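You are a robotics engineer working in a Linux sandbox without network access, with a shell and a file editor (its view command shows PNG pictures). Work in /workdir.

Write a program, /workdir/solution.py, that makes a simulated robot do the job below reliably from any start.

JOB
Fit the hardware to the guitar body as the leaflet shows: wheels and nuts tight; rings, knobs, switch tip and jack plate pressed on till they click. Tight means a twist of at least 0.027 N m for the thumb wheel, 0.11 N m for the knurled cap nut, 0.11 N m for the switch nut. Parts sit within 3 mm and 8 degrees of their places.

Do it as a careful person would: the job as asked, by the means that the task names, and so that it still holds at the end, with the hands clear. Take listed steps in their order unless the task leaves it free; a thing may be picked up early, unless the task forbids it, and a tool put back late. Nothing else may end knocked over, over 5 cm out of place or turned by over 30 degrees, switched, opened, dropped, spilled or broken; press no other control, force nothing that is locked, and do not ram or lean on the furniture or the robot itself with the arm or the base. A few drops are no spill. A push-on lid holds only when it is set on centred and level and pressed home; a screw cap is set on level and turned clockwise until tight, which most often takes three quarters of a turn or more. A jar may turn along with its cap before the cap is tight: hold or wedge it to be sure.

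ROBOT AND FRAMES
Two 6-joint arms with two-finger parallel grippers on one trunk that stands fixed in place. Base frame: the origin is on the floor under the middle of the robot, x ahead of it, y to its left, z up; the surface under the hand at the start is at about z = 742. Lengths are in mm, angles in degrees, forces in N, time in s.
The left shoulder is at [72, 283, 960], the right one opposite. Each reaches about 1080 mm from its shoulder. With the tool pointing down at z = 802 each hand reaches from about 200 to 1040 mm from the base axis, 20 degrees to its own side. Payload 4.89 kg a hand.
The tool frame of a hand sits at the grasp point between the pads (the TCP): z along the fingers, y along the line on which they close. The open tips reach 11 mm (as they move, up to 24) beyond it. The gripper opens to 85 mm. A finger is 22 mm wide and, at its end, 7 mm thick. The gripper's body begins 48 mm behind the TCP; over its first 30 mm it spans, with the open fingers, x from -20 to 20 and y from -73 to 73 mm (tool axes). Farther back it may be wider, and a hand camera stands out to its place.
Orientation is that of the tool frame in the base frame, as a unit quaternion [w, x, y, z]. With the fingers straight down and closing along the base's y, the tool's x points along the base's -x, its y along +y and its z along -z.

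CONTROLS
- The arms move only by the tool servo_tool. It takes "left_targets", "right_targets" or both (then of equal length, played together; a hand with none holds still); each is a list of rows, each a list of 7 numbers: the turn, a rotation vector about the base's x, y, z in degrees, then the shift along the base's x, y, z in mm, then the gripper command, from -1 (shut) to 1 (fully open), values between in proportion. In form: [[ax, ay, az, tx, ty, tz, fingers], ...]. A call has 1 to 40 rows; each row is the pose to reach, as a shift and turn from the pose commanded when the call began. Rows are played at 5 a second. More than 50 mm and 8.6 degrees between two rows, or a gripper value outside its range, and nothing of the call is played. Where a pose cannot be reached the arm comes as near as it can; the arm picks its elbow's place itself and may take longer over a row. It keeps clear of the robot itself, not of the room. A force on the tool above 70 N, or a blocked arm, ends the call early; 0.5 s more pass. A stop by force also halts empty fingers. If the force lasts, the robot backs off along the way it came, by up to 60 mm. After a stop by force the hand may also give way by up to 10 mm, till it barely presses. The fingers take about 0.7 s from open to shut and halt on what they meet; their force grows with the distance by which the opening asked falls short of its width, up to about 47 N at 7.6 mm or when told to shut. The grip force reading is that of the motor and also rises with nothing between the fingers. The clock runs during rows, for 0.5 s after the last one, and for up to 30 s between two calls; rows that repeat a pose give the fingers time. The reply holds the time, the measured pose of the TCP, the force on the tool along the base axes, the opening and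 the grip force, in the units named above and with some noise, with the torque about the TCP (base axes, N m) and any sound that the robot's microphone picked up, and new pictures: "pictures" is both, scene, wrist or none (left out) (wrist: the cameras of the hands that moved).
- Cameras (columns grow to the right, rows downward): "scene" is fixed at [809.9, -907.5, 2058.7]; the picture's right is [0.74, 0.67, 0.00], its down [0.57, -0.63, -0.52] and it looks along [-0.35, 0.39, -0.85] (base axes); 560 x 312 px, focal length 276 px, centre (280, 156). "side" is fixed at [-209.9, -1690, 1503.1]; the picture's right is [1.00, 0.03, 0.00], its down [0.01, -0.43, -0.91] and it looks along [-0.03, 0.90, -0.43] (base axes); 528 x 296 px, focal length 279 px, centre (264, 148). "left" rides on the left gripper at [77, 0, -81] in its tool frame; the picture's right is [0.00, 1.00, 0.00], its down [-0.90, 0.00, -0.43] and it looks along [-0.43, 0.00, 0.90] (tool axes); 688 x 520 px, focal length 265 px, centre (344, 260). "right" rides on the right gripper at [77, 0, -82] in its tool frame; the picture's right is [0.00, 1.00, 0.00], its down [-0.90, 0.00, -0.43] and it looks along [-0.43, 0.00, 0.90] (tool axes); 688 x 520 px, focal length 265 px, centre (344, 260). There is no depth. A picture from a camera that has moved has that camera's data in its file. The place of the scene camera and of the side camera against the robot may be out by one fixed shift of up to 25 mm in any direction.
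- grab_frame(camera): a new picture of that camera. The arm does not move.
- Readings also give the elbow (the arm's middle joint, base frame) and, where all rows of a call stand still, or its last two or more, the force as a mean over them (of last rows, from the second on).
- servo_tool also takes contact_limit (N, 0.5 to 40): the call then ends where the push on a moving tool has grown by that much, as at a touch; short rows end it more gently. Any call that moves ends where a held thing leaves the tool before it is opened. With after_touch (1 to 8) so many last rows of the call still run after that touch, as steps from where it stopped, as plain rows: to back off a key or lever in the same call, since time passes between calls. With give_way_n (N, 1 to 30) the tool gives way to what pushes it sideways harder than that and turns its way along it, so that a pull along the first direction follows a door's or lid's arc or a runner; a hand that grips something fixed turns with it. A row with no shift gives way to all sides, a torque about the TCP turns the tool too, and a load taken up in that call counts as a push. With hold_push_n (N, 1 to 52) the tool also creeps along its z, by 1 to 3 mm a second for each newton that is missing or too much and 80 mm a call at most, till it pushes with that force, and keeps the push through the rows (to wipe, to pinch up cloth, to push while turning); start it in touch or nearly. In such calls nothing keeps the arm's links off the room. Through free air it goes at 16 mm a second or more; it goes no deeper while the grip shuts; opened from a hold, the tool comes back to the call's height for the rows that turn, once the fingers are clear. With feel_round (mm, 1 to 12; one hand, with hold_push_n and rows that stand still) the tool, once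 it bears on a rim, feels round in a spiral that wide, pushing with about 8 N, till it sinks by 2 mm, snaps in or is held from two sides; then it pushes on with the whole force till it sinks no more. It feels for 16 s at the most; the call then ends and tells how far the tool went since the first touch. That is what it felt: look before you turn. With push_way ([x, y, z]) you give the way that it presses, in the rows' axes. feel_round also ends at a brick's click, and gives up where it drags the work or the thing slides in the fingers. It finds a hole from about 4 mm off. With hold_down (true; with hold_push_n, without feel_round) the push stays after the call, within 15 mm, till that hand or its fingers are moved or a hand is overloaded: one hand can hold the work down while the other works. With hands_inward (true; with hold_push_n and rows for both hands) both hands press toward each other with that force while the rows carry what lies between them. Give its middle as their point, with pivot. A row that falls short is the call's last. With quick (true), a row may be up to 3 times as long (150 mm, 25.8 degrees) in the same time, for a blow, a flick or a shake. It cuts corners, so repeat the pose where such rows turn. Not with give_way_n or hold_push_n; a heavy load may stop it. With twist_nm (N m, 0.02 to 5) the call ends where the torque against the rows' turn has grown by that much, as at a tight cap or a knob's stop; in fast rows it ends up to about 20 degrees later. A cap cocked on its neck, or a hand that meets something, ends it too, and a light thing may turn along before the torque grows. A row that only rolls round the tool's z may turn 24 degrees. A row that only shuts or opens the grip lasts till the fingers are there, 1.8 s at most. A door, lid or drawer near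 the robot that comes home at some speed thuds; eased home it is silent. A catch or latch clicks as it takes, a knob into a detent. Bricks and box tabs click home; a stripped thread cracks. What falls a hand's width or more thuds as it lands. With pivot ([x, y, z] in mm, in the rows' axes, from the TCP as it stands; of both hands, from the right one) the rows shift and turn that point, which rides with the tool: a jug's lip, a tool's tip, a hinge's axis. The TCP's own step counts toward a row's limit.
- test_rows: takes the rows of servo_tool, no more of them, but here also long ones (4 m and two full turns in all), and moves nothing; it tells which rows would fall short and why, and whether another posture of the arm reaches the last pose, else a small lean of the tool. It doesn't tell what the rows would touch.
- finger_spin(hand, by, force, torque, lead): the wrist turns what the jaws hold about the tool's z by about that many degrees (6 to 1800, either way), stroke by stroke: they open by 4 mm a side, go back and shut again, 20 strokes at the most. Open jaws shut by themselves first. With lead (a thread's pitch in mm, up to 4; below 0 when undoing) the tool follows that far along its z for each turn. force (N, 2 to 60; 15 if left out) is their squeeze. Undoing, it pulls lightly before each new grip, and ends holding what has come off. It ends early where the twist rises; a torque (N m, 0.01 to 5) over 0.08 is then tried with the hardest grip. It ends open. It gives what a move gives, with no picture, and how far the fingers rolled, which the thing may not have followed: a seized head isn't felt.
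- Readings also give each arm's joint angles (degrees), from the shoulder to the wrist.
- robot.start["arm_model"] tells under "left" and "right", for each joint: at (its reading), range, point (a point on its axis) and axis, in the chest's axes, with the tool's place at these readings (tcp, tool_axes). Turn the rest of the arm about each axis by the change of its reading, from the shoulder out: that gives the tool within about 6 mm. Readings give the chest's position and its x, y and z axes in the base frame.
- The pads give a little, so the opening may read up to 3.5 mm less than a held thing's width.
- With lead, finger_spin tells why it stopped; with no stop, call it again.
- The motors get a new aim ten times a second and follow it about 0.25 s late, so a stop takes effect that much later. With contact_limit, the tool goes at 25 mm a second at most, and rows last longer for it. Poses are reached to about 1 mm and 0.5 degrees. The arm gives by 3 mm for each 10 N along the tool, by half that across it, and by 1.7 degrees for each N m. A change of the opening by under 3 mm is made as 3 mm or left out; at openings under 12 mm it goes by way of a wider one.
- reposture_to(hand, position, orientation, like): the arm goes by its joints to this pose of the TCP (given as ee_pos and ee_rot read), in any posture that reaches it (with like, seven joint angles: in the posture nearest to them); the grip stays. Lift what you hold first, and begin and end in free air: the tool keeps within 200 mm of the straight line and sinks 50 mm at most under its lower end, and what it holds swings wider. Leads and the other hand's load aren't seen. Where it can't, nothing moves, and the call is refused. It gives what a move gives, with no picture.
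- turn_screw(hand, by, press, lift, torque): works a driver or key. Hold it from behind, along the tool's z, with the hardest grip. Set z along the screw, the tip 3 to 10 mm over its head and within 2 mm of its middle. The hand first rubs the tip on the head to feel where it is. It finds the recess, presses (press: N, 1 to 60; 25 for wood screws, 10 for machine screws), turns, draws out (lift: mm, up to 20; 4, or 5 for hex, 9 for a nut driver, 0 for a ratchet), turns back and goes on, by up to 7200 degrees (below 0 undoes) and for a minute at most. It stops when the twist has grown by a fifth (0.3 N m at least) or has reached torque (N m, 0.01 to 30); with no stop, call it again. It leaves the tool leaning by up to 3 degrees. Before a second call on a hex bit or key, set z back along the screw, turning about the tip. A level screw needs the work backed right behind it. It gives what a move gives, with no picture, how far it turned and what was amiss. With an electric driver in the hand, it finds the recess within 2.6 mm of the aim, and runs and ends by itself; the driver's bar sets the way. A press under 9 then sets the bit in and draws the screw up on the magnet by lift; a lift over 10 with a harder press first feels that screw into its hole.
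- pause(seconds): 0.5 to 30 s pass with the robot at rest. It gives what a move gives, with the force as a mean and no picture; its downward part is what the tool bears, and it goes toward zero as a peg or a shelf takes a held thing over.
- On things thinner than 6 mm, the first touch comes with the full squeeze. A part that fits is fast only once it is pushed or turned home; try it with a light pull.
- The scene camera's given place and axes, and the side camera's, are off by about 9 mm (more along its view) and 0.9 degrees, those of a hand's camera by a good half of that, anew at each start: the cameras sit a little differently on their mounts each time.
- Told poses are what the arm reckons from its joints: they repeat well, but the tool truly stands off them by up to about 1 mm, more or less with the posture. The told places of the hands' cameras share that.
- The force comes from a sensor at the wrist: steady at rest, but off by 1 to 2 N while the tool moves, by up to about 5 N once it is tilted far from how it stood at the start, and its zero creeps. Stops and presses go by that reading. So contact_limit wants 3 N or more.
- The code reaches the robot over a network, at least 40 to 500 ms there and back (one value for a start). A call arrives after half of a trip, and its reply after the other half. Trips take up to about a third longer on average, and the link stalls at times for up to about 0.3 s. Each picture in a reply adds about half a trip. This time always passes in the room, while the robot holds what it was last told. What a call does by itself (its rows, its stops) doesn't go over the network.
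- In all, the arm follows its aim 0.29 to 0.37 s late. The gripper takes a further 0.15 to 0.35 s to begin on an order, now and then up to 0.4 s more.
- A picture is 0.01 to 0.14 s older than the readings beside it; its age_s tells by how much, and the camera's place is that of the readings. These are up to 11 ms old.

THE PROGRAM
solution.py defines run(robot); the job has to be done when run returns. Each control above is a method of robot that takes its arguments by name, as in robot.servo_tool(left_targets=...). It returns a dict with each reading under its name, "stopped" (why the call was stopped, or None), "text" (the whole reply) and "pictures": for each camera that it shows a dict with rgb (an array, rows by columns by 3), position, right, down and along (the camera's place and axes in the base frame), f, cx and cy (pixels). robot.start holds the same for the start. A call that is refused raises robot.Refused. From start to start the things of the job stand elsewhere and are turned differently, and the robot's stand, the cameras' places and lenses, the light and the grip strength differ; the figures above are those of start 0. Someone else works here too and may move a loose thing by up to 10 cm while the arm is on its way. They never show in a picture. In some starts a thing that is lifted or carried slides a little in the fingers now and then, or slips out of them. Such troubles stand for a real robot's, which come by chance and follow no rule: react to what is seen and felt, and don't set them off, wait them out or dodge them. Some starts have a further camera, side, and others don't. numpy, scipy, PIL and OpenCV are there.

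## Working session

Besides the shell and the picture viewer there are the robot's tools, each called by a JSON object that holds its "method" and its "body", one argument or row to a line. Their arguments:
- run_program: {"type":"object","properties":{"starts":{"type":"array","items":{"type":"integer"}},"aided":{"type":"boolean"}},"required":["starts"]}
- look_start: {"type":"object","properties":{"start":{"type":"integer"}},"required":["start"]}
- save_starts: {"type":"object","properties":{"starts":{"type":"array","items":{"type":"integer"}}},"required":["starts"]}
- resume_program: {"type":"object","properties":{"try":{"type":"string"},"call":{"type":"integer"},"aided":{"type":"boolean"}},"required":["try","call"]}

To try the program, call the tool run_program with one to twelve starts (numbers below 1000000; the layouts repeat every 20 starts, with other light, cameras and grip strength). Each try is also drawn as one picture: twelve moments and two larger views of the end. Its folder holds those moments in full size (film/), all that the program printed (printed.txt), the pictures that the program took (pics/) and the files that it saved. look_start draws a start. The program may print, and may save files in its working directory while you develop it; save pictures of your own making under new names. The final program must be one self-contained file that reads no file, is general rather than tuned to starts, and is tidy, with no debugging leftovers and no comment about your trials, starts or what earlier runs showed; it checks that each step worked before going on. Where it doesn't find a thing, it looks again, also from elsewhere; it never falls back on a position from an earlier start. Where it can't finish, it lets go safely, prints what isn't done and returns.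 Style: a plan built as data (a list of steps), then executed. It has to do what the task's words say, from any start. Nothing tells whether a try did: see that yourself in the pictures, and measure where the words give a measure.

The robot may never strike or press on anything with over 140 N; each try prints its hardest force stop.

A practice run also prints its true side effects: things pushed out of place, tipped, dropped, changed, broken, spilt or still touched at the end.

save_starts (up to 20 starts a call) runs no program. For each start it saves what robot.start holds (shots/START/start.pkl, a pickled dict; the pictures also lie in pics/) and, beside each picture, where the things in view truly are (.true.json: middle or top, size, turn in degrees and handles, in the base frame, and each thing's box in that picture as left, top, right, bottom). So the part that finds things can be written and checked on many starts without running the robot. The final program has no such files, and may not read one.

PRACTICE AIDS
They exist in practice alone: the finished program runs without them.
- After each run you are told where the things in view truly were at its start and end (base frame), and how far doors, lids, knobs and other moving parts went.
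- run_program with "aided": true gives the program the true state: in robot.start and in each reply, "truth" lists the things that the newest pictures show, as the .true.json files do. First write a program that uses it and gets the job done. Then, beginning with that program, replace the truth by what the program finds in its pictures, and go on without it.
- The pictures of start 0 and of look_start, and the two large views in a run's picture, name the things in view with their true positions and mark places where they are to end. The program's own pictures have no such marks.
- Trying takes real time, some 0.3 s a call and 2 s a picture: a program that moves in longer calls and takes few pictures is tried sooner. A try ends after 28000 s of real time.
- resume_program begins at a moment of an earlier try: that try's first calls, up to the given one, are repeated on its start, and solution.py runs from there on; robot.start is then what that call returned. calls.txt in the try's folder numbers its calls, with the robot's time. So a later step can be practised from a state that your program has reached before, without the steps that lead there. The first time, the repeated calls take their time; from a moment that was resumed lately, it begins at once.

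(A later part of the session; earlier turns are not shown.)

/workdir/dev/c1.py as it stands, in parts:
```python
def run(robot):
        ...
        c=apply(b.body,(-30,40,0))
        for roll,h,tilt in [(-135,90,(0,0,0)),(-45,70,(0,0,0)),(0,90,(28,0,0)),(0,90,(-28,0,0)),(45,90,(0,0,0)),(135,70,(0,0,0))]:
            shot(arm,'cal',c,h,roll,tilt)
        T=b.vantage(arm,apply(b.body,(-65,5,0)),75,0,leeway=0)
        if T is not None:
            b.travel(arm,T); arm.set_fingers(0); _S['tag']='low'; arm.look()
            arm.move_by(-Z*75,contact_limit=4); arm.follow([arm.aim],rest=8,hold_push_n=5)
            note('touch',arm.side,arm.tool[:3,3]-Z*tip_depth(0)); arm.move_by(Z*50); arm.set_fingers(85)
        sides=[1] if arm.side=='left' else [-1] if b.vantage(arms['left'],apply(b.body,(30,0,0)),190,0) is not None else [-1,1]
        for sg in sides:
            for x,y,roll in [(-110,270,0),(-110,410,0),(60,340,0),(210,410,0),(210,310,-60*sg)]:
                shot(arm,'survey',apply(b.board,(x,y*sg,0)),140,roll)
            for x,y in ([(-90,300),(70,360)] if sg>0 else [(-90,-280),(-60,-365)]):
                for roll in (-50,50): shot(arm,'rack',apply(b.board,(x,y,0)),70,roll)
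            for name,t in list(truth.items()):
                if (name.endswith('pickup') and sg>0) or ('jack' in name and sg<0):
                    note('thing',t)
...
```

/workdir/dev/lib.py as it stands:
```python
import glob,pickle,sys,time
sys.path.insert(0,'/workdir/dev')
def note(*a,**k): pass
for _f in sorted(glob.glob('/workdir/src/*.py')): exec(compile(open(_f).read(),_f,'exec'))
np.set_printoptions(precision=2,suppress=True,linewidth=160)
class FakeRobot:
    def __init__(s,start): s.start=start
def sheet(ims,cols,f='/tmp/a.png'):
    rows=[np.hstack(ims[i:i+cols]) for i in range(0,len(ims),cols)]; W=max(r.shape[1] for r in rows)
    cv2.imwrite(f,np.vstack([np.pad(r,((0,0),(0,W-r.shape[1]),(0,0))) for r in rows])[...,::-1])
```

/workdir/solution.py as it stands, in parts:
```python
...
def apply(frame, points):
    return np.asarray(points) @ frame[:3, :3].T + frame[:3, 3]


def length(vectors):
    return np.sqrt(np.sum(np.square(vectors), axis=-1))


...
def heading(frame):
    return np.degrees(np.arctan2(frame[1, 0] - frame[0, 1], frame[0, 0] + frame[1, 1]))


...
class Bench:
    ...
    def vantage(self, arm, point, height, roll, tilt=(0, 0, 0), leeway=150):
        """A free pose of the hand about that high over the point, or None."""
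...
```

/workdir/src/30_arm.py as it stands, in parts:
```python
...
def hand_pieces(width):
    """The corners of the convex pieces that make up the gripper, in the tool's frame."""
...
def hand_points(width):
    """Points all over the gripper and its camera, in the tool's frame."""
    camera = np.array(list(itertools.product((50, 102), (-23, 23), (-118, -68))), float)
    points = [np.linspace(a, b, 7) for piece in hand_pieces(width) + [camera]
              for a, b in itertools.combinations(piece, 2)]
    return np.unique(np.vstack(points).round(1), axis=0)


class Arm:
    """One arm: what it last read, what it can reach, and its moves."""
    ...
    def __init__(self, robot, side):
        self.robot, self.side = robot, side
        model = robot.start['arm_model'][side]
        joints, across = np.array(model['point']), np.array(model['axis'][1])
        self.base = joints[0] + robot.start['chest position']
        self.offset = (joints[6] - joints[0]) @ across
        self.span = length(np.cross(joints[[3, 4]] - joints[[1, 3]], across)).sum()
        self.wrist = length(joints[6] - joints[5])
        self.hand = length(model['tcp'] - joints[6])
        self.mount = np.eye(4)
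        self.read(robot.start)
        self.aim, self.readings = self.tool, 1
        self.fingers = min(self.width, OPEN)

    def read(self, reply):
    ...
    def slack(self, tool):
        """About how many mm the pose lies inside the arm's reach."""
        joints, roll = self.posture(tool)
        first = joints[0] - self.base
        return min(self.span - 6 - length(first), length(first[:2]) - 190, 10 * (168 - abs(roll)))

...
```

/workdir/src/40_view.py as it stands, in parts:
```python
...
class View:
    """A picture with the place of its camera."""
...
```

```bash
cd /workdir; for n in 3 5; do grep -v '^  \.' runs/011_start$n/log.txt | cut -c1-200; grep -E 'stop|short|heard' runs/011_start$n/log.txt | cut -c1-300; done; cd dev; cat >> lib.py <<'E'
class FakeArm:
    def __init__(s,d): s.__dict__.update(d)
def load(f,mounts=None):
    d=pickle.load(open(f,'rb')); p=d['picture']; p['rgb']=cv2.imdecode(p['png'],1); a=d['arm'] and FakeArm(d['arm'])
    if a and mounts: a.mount=mounts.get(a.side,a.mount)
    v=View(p,a); v.tag,v.truth,v.name,v.file=d['tag'],d['truth'],f.split('/')[-1][:-4],f; return v
def loadrun(run,tags=None,mounts=None):
    fs=sorted(glob.glob(f'/workdir/runs/{run}/v*.pkl'))
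    return [load(f,mounts) for f in fs if tags is None or pickle.load(open(f,'rb'))['tag'].startswith(tags)]
def label(im,t):
    im=np.ascontiguousarray(im); cv2.putText(im,str(t),(2,11),0,.38,(0,0,0),3); cv2.putText(im,str(t),(2,11),0,.38,(255,255,0)); return im
E
python3 -c "
from lib import *
V=loadrun('011_start3'); print({t['name'] for v in V for t in v.truth})
sheet([label(cv2.resize(v.rgb,(229,173),interpolation=cv2.INTER_AREA),v.name+v.tag) for v in V if v.arm],7)"
```

```text
5s cpu1 spot 0.722 [787. -23. 797.] 3.5 0.89
43s cpu2 touch right [721.9  -21.7  787.75]
74s cpu2 thing {'name': 'jack plate', 'centre': [802.0, -438.0, 744.0], 'size': [31.0, 31.0, 17.0], 'yaw': -37.0, 'tilt': 0, 'foot_top_z': [735.0, 753.0]}
98s cpu3 spot 0.596 [788. -16. 797.] 3.5 0.86
135s cpu3 touch left [721.9  -22.1  787.25]
167s cpu4 thing {'name': 'white pickup', 'centre': [992.0, 244.0, 748.0], 'size': [17.0, 65.0, 25.0], 'yaw': -90.0, 'tilt': 0, 'foot_top_z': [735.0, 761.0]}
179s cpu4 thing {'name': 'black pickup', 'centre': [583.0, 227.0, 744.0], 'size': [17.0, 65.0, 25.0], 'yaw': -134.0, 'tilt': 90, 'foot_top_z': [735.0, 752.0]}
194s cpu4 thing {'name': 'wide silver pickup', 'centre': [824.0, 217.0, 761.0], 'size': [35.0, 65.0, 25.0], 'yaw': -151.0, 'tilt': 0, 'foot_top_z': [748.0, 774.0]}
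215s cpu4 end rss 135 views 49 calls 106
  . 40.3 r [721.3 -22.1 811.5] [-0.2  0.  21. ] F [-0.5  0.2  0.8] M [-0.05 -0.11  0.01] w 0.0 37.6 stopped in row 2 (right hand): the force on the tool changed by as much as was asked; the commanded pose now lies on the row's line, as far along as the tool got
  . 57.1 r [ 968.8 -407.6  895.3] [ 0.2 -0.3 -7.5] F [-0.7  0.1 -0.4] M [-0.02 -0.08  0.  ] w 85.3 0.0 right hand out of reach, approached as far as the arm can: row 5 (row 5: joint 3 at its end (1 is at the shoulder); short by 31.0 mm and 1.0 degrees)
  . 58.7 r [ 969.4 -394.8  895. ] [  0.2  -0.6 -15.3] F [-0.4 -0.3 -0.6] M [ 0.03 -0.05 -0.01] w 85.3 0.0 right hand out of reach, approached as far as the arm can: row 2 (row 2: joint 3 at its end (1 is at the shoulder); short by 14.0 mm and 8.0 degrees)
  . 132.1 l [721.8 -22.1 811.1] [  0.1   0.  -24.2] F [-0.6 -0.1  1.3] M [ 0.05 -0.01  0.01] w 0.0 36.1 stopped in row 2 (left hand): the force on the tool changed by as much as was asked; the commanded pose now lies on the row's line, as far along as the tool got
  . 148.8 l [966.8 372.8 895.1] [ 0.1 -0.3  5.7] F [-0.3  0.1 -0.3] M [ 0.   -0.06  0.02] w 85.3 0.1 left hand out of reach, approached as far as the arm can: row 5 (row 5: joint 3 at its end (1 is at the shoulder); short by 5.0 mm and 0.0 degrees)
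  . 150.4 l [967.5 357.4 895.3] [ 0.  -0.5 17.5] F [ 0.2 -0.1  0.1] M [ 0.01  0.04 -0.01] w 85.3 0.1 left hand out of reach, approached as far as the arm can: row 2 (row 2: joint 3 at its end (1 is at the shoulder); short by 6.0 mm and 4.0 degrees)
  . 179.4 l [975.6 308.1 816.1] [ -0.1  -0.5 -45.6] F [-0.2 -0.2  0. ] M [ 0.03 -0.03  0.01] w 85.3 0.0 left hand out of reach, approached as far as the arm can: row 7 (row 7: joint 3 at its end (1 is at the shoulder); short by 6.0 mm and 8.0 degrees)
6s cpu1 spot 0.5 [ 475. -508.  797.] -37.0 0.86
44s cpu2 touch right [ 426.2  -464.6   793.75]
79s cpu2 thing {'name': 'jack plate', 'centre': [382.0, -833.0, 763.0], 'size': [32.0, 32.0, 18.0], 'yaw': 130.0, 'tilt': 0, 'foot_top_z': [754.0, 772.0]}
105s cpu3 spot 0.537 [ 470. -513.  797.] -40.0 0.92
124s cpu3 none survey
124s cpu3 none survey
136s cpu4 thing {'name': 'white pickup', 'centre': [771.0, -426.0, 762.0], 'size': [17.0, 65.0, 26.0], 'yaw': -156.0, 'tilt': 17, 'foot_top_z': [740.0, 784.0]}
136s cpu4 none close white pickup
136s cpu4 none close white pickup
136s cpu4 none close white pickup
136s cpu4 thing {'name': 'black pickup', 'centre': [654.0, -345.0, 767.0], 'size': [17.0, 65.0, 26.0], 'yaw': 102.0, 'tilt': 0, 'foot_top_z': [754.0, 780.0]}
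141s cpu4 thing {'name': 'wide silver pickup', 'centre': [543.0, -138.0, 760.0], 'size': [36.0, 65.0, 26.0], 'yaw': -30.0, 'tilt': 28, 'foot_top_z': [741.0, 780.0]}
159s cpu4 end rss 135 views 43 calls 90
  . 41.8 r [ 426.3 -464.7  817.6] [  0.    0.1 -28.4] F [0.9 0.4 1. ] M [-0.06  0.03  0.01] w 0.0 38.1 stopped in row 2 (right hand): the force on the tool changed by as much as was asked; the commanded pose now lies on the row's line, as far along as the tool got
  . 105.4 l [ 483.6 -349.7  999.2] [ -0.4  -0.2 -46.9] F [-0.1 -0.2 -0.2] M [ 0.05 -0.02 -0.01] w 85.1 0.1 left hand out of reach, approached as far as the arm can: row 11 (row 11: joint 3 at its end (1 is at the shoulder); short by 11.0 mm and 1.0 degrees)
  . 107.6 l [ 481.7 -358.8  984. ] [ -0.2  -0.6 -31.1] F [-0.2 -0.3 -0.1] M [ 0.06 -0.05 -0.02] w 85.1 0.1 left hand out of reach, approached as far as the arm can: row 3 (row 3: joint 3 at its end (1 is at the shoulder); short by 9.0 mm and 8.0 degrees)
  . 109.0 l [ 480.2 -366.4  967.9] [ -0.7  -0.5 -28.6] F [-0.1 -0.3 -0.3] M [ 0.05 -0.03 -0.01] w 85.1 0.2 left hand out of reach, approached as far as the arm can: row 1 (row 1: joint 3 at its end (1 is at the shoulder); short by 10.0 mm and 1.0 degrees)
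  . 110.9 l [ 486.  -374.1  948.1] [ -5.4   2.9 -34.4] F [-0.1 -0.4  0.1] M [ 0.06 -0.03 -0.03] w 85.1 0.0 left hand out of reach, approached as far as the arm can: row 2 (row 2: joint 3 at its end (1 is at the shoulder); short by 8.0 mm and 3.0 degrees)
  . 112.5 l [ 478.1 -380.3  936.8] [ -1.6  -0.2 -37.1] F [-0.4 -0.3  0.2] M [ 0.06 -0.05 -0.02] w 85.1 0.0 left hand out of reach, approached as far as the arm can: row 2 (row 2: joint 3 at its end (1 is at the shoulder); short by 15.0 mm and 6.0 degrees)
  . 114.1 l [ 476.8 -384.5  931.1] [ -1.8  -0.6 -44.4] F [ 0.1 -0.3 -0.3] M [ 0.06  0.01 -0.02] w 85.1 0.0 left hand out of reach, approached as far as the arm can: row 2 (row 2: joint 3 at its end (1 is at the shoulder); short by 9.0 mm and 7.0 degrees)
  . 115.9 l [ 475.1 -387.6  923.4] [ -1.7  -1.  -59.9] F [-0.2 -0.3 -0.1] M [ 0.05 -0.04 -0.03] w 85.1 0.0 left hand out of reach, approached as far as the arm can: row 3 (row 3: joint 3 at its end (1 is at the shoulder); short by 5.0 mm and 8.0 degrees)
  . 123.6 l [ 686.6 -236.8  895.7] [  0.   -0.2 -37.6] F [-0.4 -0.2  0.1] M [ 0.04 -0.07 -0.02] w 85.1 0.1 left hand out of reach, approached as far as the arm can: row 5 (row 5: joint 3 at its end (1 is at the shoulder); short by 11.0 mm and 0.0 degrees)
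  . 134.1 l [ 690.5 -250.7  825.7] [ -0.2  -0.1 -11. ] F [-0.4  0.  -0.2] M [ 0.   -0.07 -0.01] w 85.1 0.1 left hand out of reach, approached as far as the arm can: row 11 (row 11: joint 3 at its end (1 is at the shoulder); short by 12.0 mm and 7.0 degrees)
  . 135.7 l [ 692.5 -250.9  825.5] [ -0.5  -0.5 -18.8] F [-0.5 -0.1  0.2] M [ 0.02 -0.07 -0.01] w 85.1 0.0 left hand out of reach, approached as far as the arm can: row 2 (row 2: joint 3 at its end (1 is at the shoulder); short by 5.0 mm and 8.0 degrees)
  . 137.3 l [ 685.2 -258.4  826.2] [-0.6 -0.3 -7. ] F [-0.1  0.  -0.3] M [ 0.01 -0.03 -0.04] w 85.1 0.1 left hand out of reach, approached as far as the arm can: row 2 (row 2: joint 3 at its end (1 is at the shoulder); short by 5.0 mm and 4.0 degrees)
  . 138.8 l [ 681.4 -262.7  826.3] [ -0.8  -0.6 -10.8] F [-0.3  0.1  0.2] M [-0.01 -0.05 -0.02] w 85.1 0.0 left hand out of reach, approached as far as the arm can: row 1 (row 1: joint 3 at its end (1 is at the shoulder); short by 8.0 mm and 4.0 degrees)
  . 140.6 l [ 676.  -269.8  827.1] [ -0.8  -1.  -30.4] F [ 0.2 -0.8  0.2] M [ 0.1   0.02 -0.02] w 85.1 0.0 left hand out of reach, approached as far as the arm can: row 3 (row 3: joint 3 at its end (1 is at the shoulder); short by 3.0 mm and 4.0 degrees)
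{'switch tip', 'wide silver pickup', 'white pickup', 'large work board', 'narrow pickup ring', 'thumb wheel', 'folded red t-shirt', 'wide pickup ring', 'switch nut', 'black knob', 'cream knob', 'tailpiece', 'knurled cap nut', 'shirt basket', 'guitar bridge', 'jack plate', 'guitar body', 'body hardware leaflet', 'switch washer', 'black pickup'}
```

View /tmp/a.png

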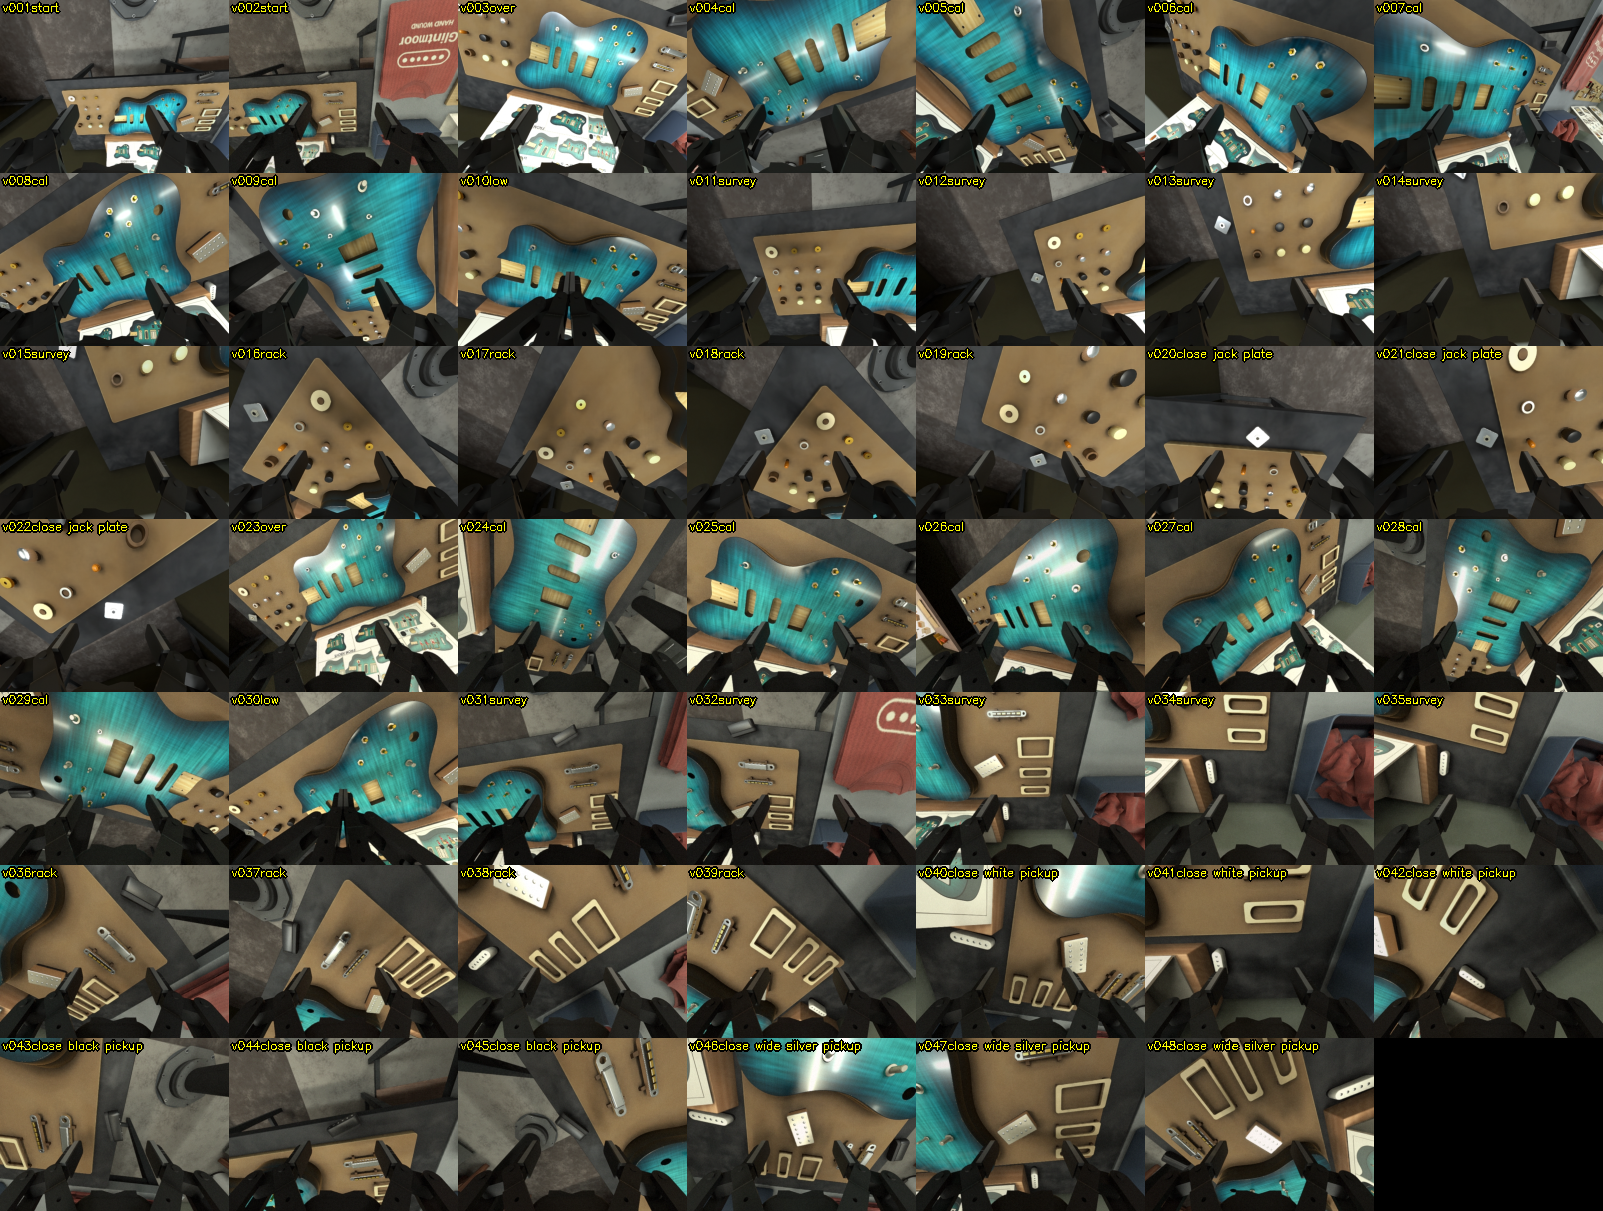

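```bash
cd /workdir/dev; python3 -c "
from lib import *
for r in ('011_start3','011_start5'):
  s=pickle.load(open(f'../runs/{r}/start.pkl','rb')); A={k:Arm(FakeRobot(s),k) for k in ('left','right')}
  print([(a.span,a.offset,a.wrist,a.hand,a.base) for a in A.values()], s['arm_model']['left']['range'])
  V=loadrun(r)
  print([(v.name,round(A[v.arm.side].slack(v.arm.tool),1)) for v in V if v.arm and A[v.arm.side].slack(v.arm.tool)<30])
  T={t['name']:t for v in V for t in v.truth}
  for k in ('large work board','shirt basket','guitar body','body hardware leaflet','folded red t-shirt'): print(T.get(k))
" | sed 's/np.float64//g'; grep -n -B2 -A1 '57.1 r' ../runs/011_start3/log.txt | cut -c1-120; sed -n 25,34p ../runs/011_start3/calls.txt | cut -c1-400
```

```text
[((816.9367497918081), (-134.00111), (141.37938322117546), (142.10003518648406), array([ 59.8, 420.1, 960.1])), ((817.012995747149), (134.02149), (141.4197652381024), (142.00014084500057), array([  59.8, -419.9,  960.1]))] [[-170.0, 170.0], [-95.0, 112.0], [0.0, 0.0], [2.0, 164.0], [-66.0, 273.0], [-170.0, 170.0], [-175.0, 175.0]]
[]
{'name': 'large work board', 'centre': [792.0, -16.0, 749.0], 'size': [787.0, 315.0, 28.0], 'yaw': -86.0, 'tilt': 0, 'foot_top_z': [735.0, 763.0]}
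{'name': 'shirt basket', 'centre': [950.0, 631.0, 778.0], 'size': [302.0, 219.0, 85.0], 'yaw': -86.0, 'tilt': 0, 'foot_top_z': [735.0, 820.0]}
{'name': 'guitar body', 'centre': [792.0, -21.0, 778.0], 'size': [366.0, 282.0, 60.0], 'yaw': -86.0, 'tilt': 0, 'foot_top_z': [748.0, 809.0]}
{'name': 'body hardware leaflet', 'centre': [1045.0, 1.0, 921.0], 'size': [407.0, 160.0, 270.0], 'yaw': -86.0, 'tilt': 0, 'foot_top_z': [785.0, 1056.0]}
{'name': 'folded red t-shirt', 'centre': [519.0, 598.0, 765.0], 'size': [286.0, 372.0, 20.0], 'yaw': -85.0, 'tilt': 0, 'foot_top_z': [755.0, 775.0]}
[((817.0246526964218), (-134.05821999999995), (141.3939885567983), (142.10003518648398), array([ 60. , 419.9, 960.2])), ((817.0606409609371), (133.95408), (141.37644782636178), (142.10000000000002), array([  60. , -420.1,  960.2]))] [[-170.0, 170.0], [-95.0, 112.0], [0.0, 0.0], [2.0, 164.0], [-66.0, 273.0], [-170.0, 170.0], [-175.0, 175.0]]
[('v010', (12.7)), ('v011', (22.9)), ('v012', (28.1)), ('v016', (24.7)), ('v017', (25.0)), ('v018', (17.4)), ('v019', (17.4))]
{'name': 'large work board', 'centre': [478.0, -512.0, 755.0], 'size': [795.0, 318.0, 28.0], 'yaw': -128.0, 'tilt': 0, 'foot_top_z': [741.0, 769.0]}
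None
{'name': 'guitar body', 'centre': [475.0, -515.0, 785.0], 'size': [370.0, 285.0, 61.0], 'yaw': -128.0, 'tilt': 0, 'foot_top_z': [754.0, 815.0]}
{'name': 'body hardware leaflet', 'centre': [678.0, -669.0, 921.0], 'size': [389.0, 153.0, 259.0], 'yaw': -128.0, 'tilt': 0, 'foot_top_z': [791.0, 1050.0]}
{'name': 'folded red t-shirt', 'centre': [702.0, 121.0, 750.0], 'size': [286.0, 372.0, 20.0], 'yaw': -129.0, 'tilt': 0, 'foot_top_z': [738.0, 763.0]}
34-  . 54.9 r [ 868.  -358.   895.5] [ 0.1  0.3 -5.3] F [-0.9  0.1  0.1] M [-0.02 -0.15  0.  ] w 85.3 0.2 
35-  . v013 call 28
36:  . 57.1 r [ 968.8 -407.6  895.3] [ 0.2 -0.3 -7.5] F [-0.7  0.1 -0.4] M [-0.02 -0.08  0.  ] w 85.3 0.0 right hand out
37-  . v014 call 30
25 52.1 s servo_tool
26 52.3 s grab_frame
27 54.9 s servo_tool
28 55.1 s grab_frame
29 57.1 s servo_tool
30 57.3 s grab_frame
31 58.7 s servo_tool
32 58.9 s grab_frame
33 62.0 s servo_tool
34 62.2 s grab_frame
```

```bash
cd /workdir && python3 - <<'E'
s=open('src/30_arm.py').read()
s=s.replace('''        self.wrist = length(joints[6] - joints[5])
        self.hand = length(model['tcp'] - joints[6])
''','''        self.wrist, self.hand = np.abs(model['axis'][5:] @ (model['tcp'] - joints[5]))
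''')
s=s.replace('''    points = [np.linspace(a, b, 7) for piece in hand_pieces(width) + [camera]
''','''    flange = np.array(list(itertools.product((-38, 38), (-38, 38), (-200, -95))), float)
    points = [np.linspace(a, b, 7) for piece in hand_pieces(width) + [camera, flange]
''')
open('src/30_arm.py','w').write(s)
s=open('dev/c1.py').read()
s=s.replace("""sides=[1] if arm.side=='left' else [-1] if b.vantage(arms['left'],apply(b.body,(30,0,0)),190,0) is not None else [-1,1]""","""far=heading(b.body)<-20; sides=([] if far else [1]) if arm.side=='left' else [-1,1] if far else [-1]""")
open('dev/c1.py','w').write(s)
E
cat src/*.py dev/c1.py dev/hook.py > solution.py
```

```text
(no output)
```

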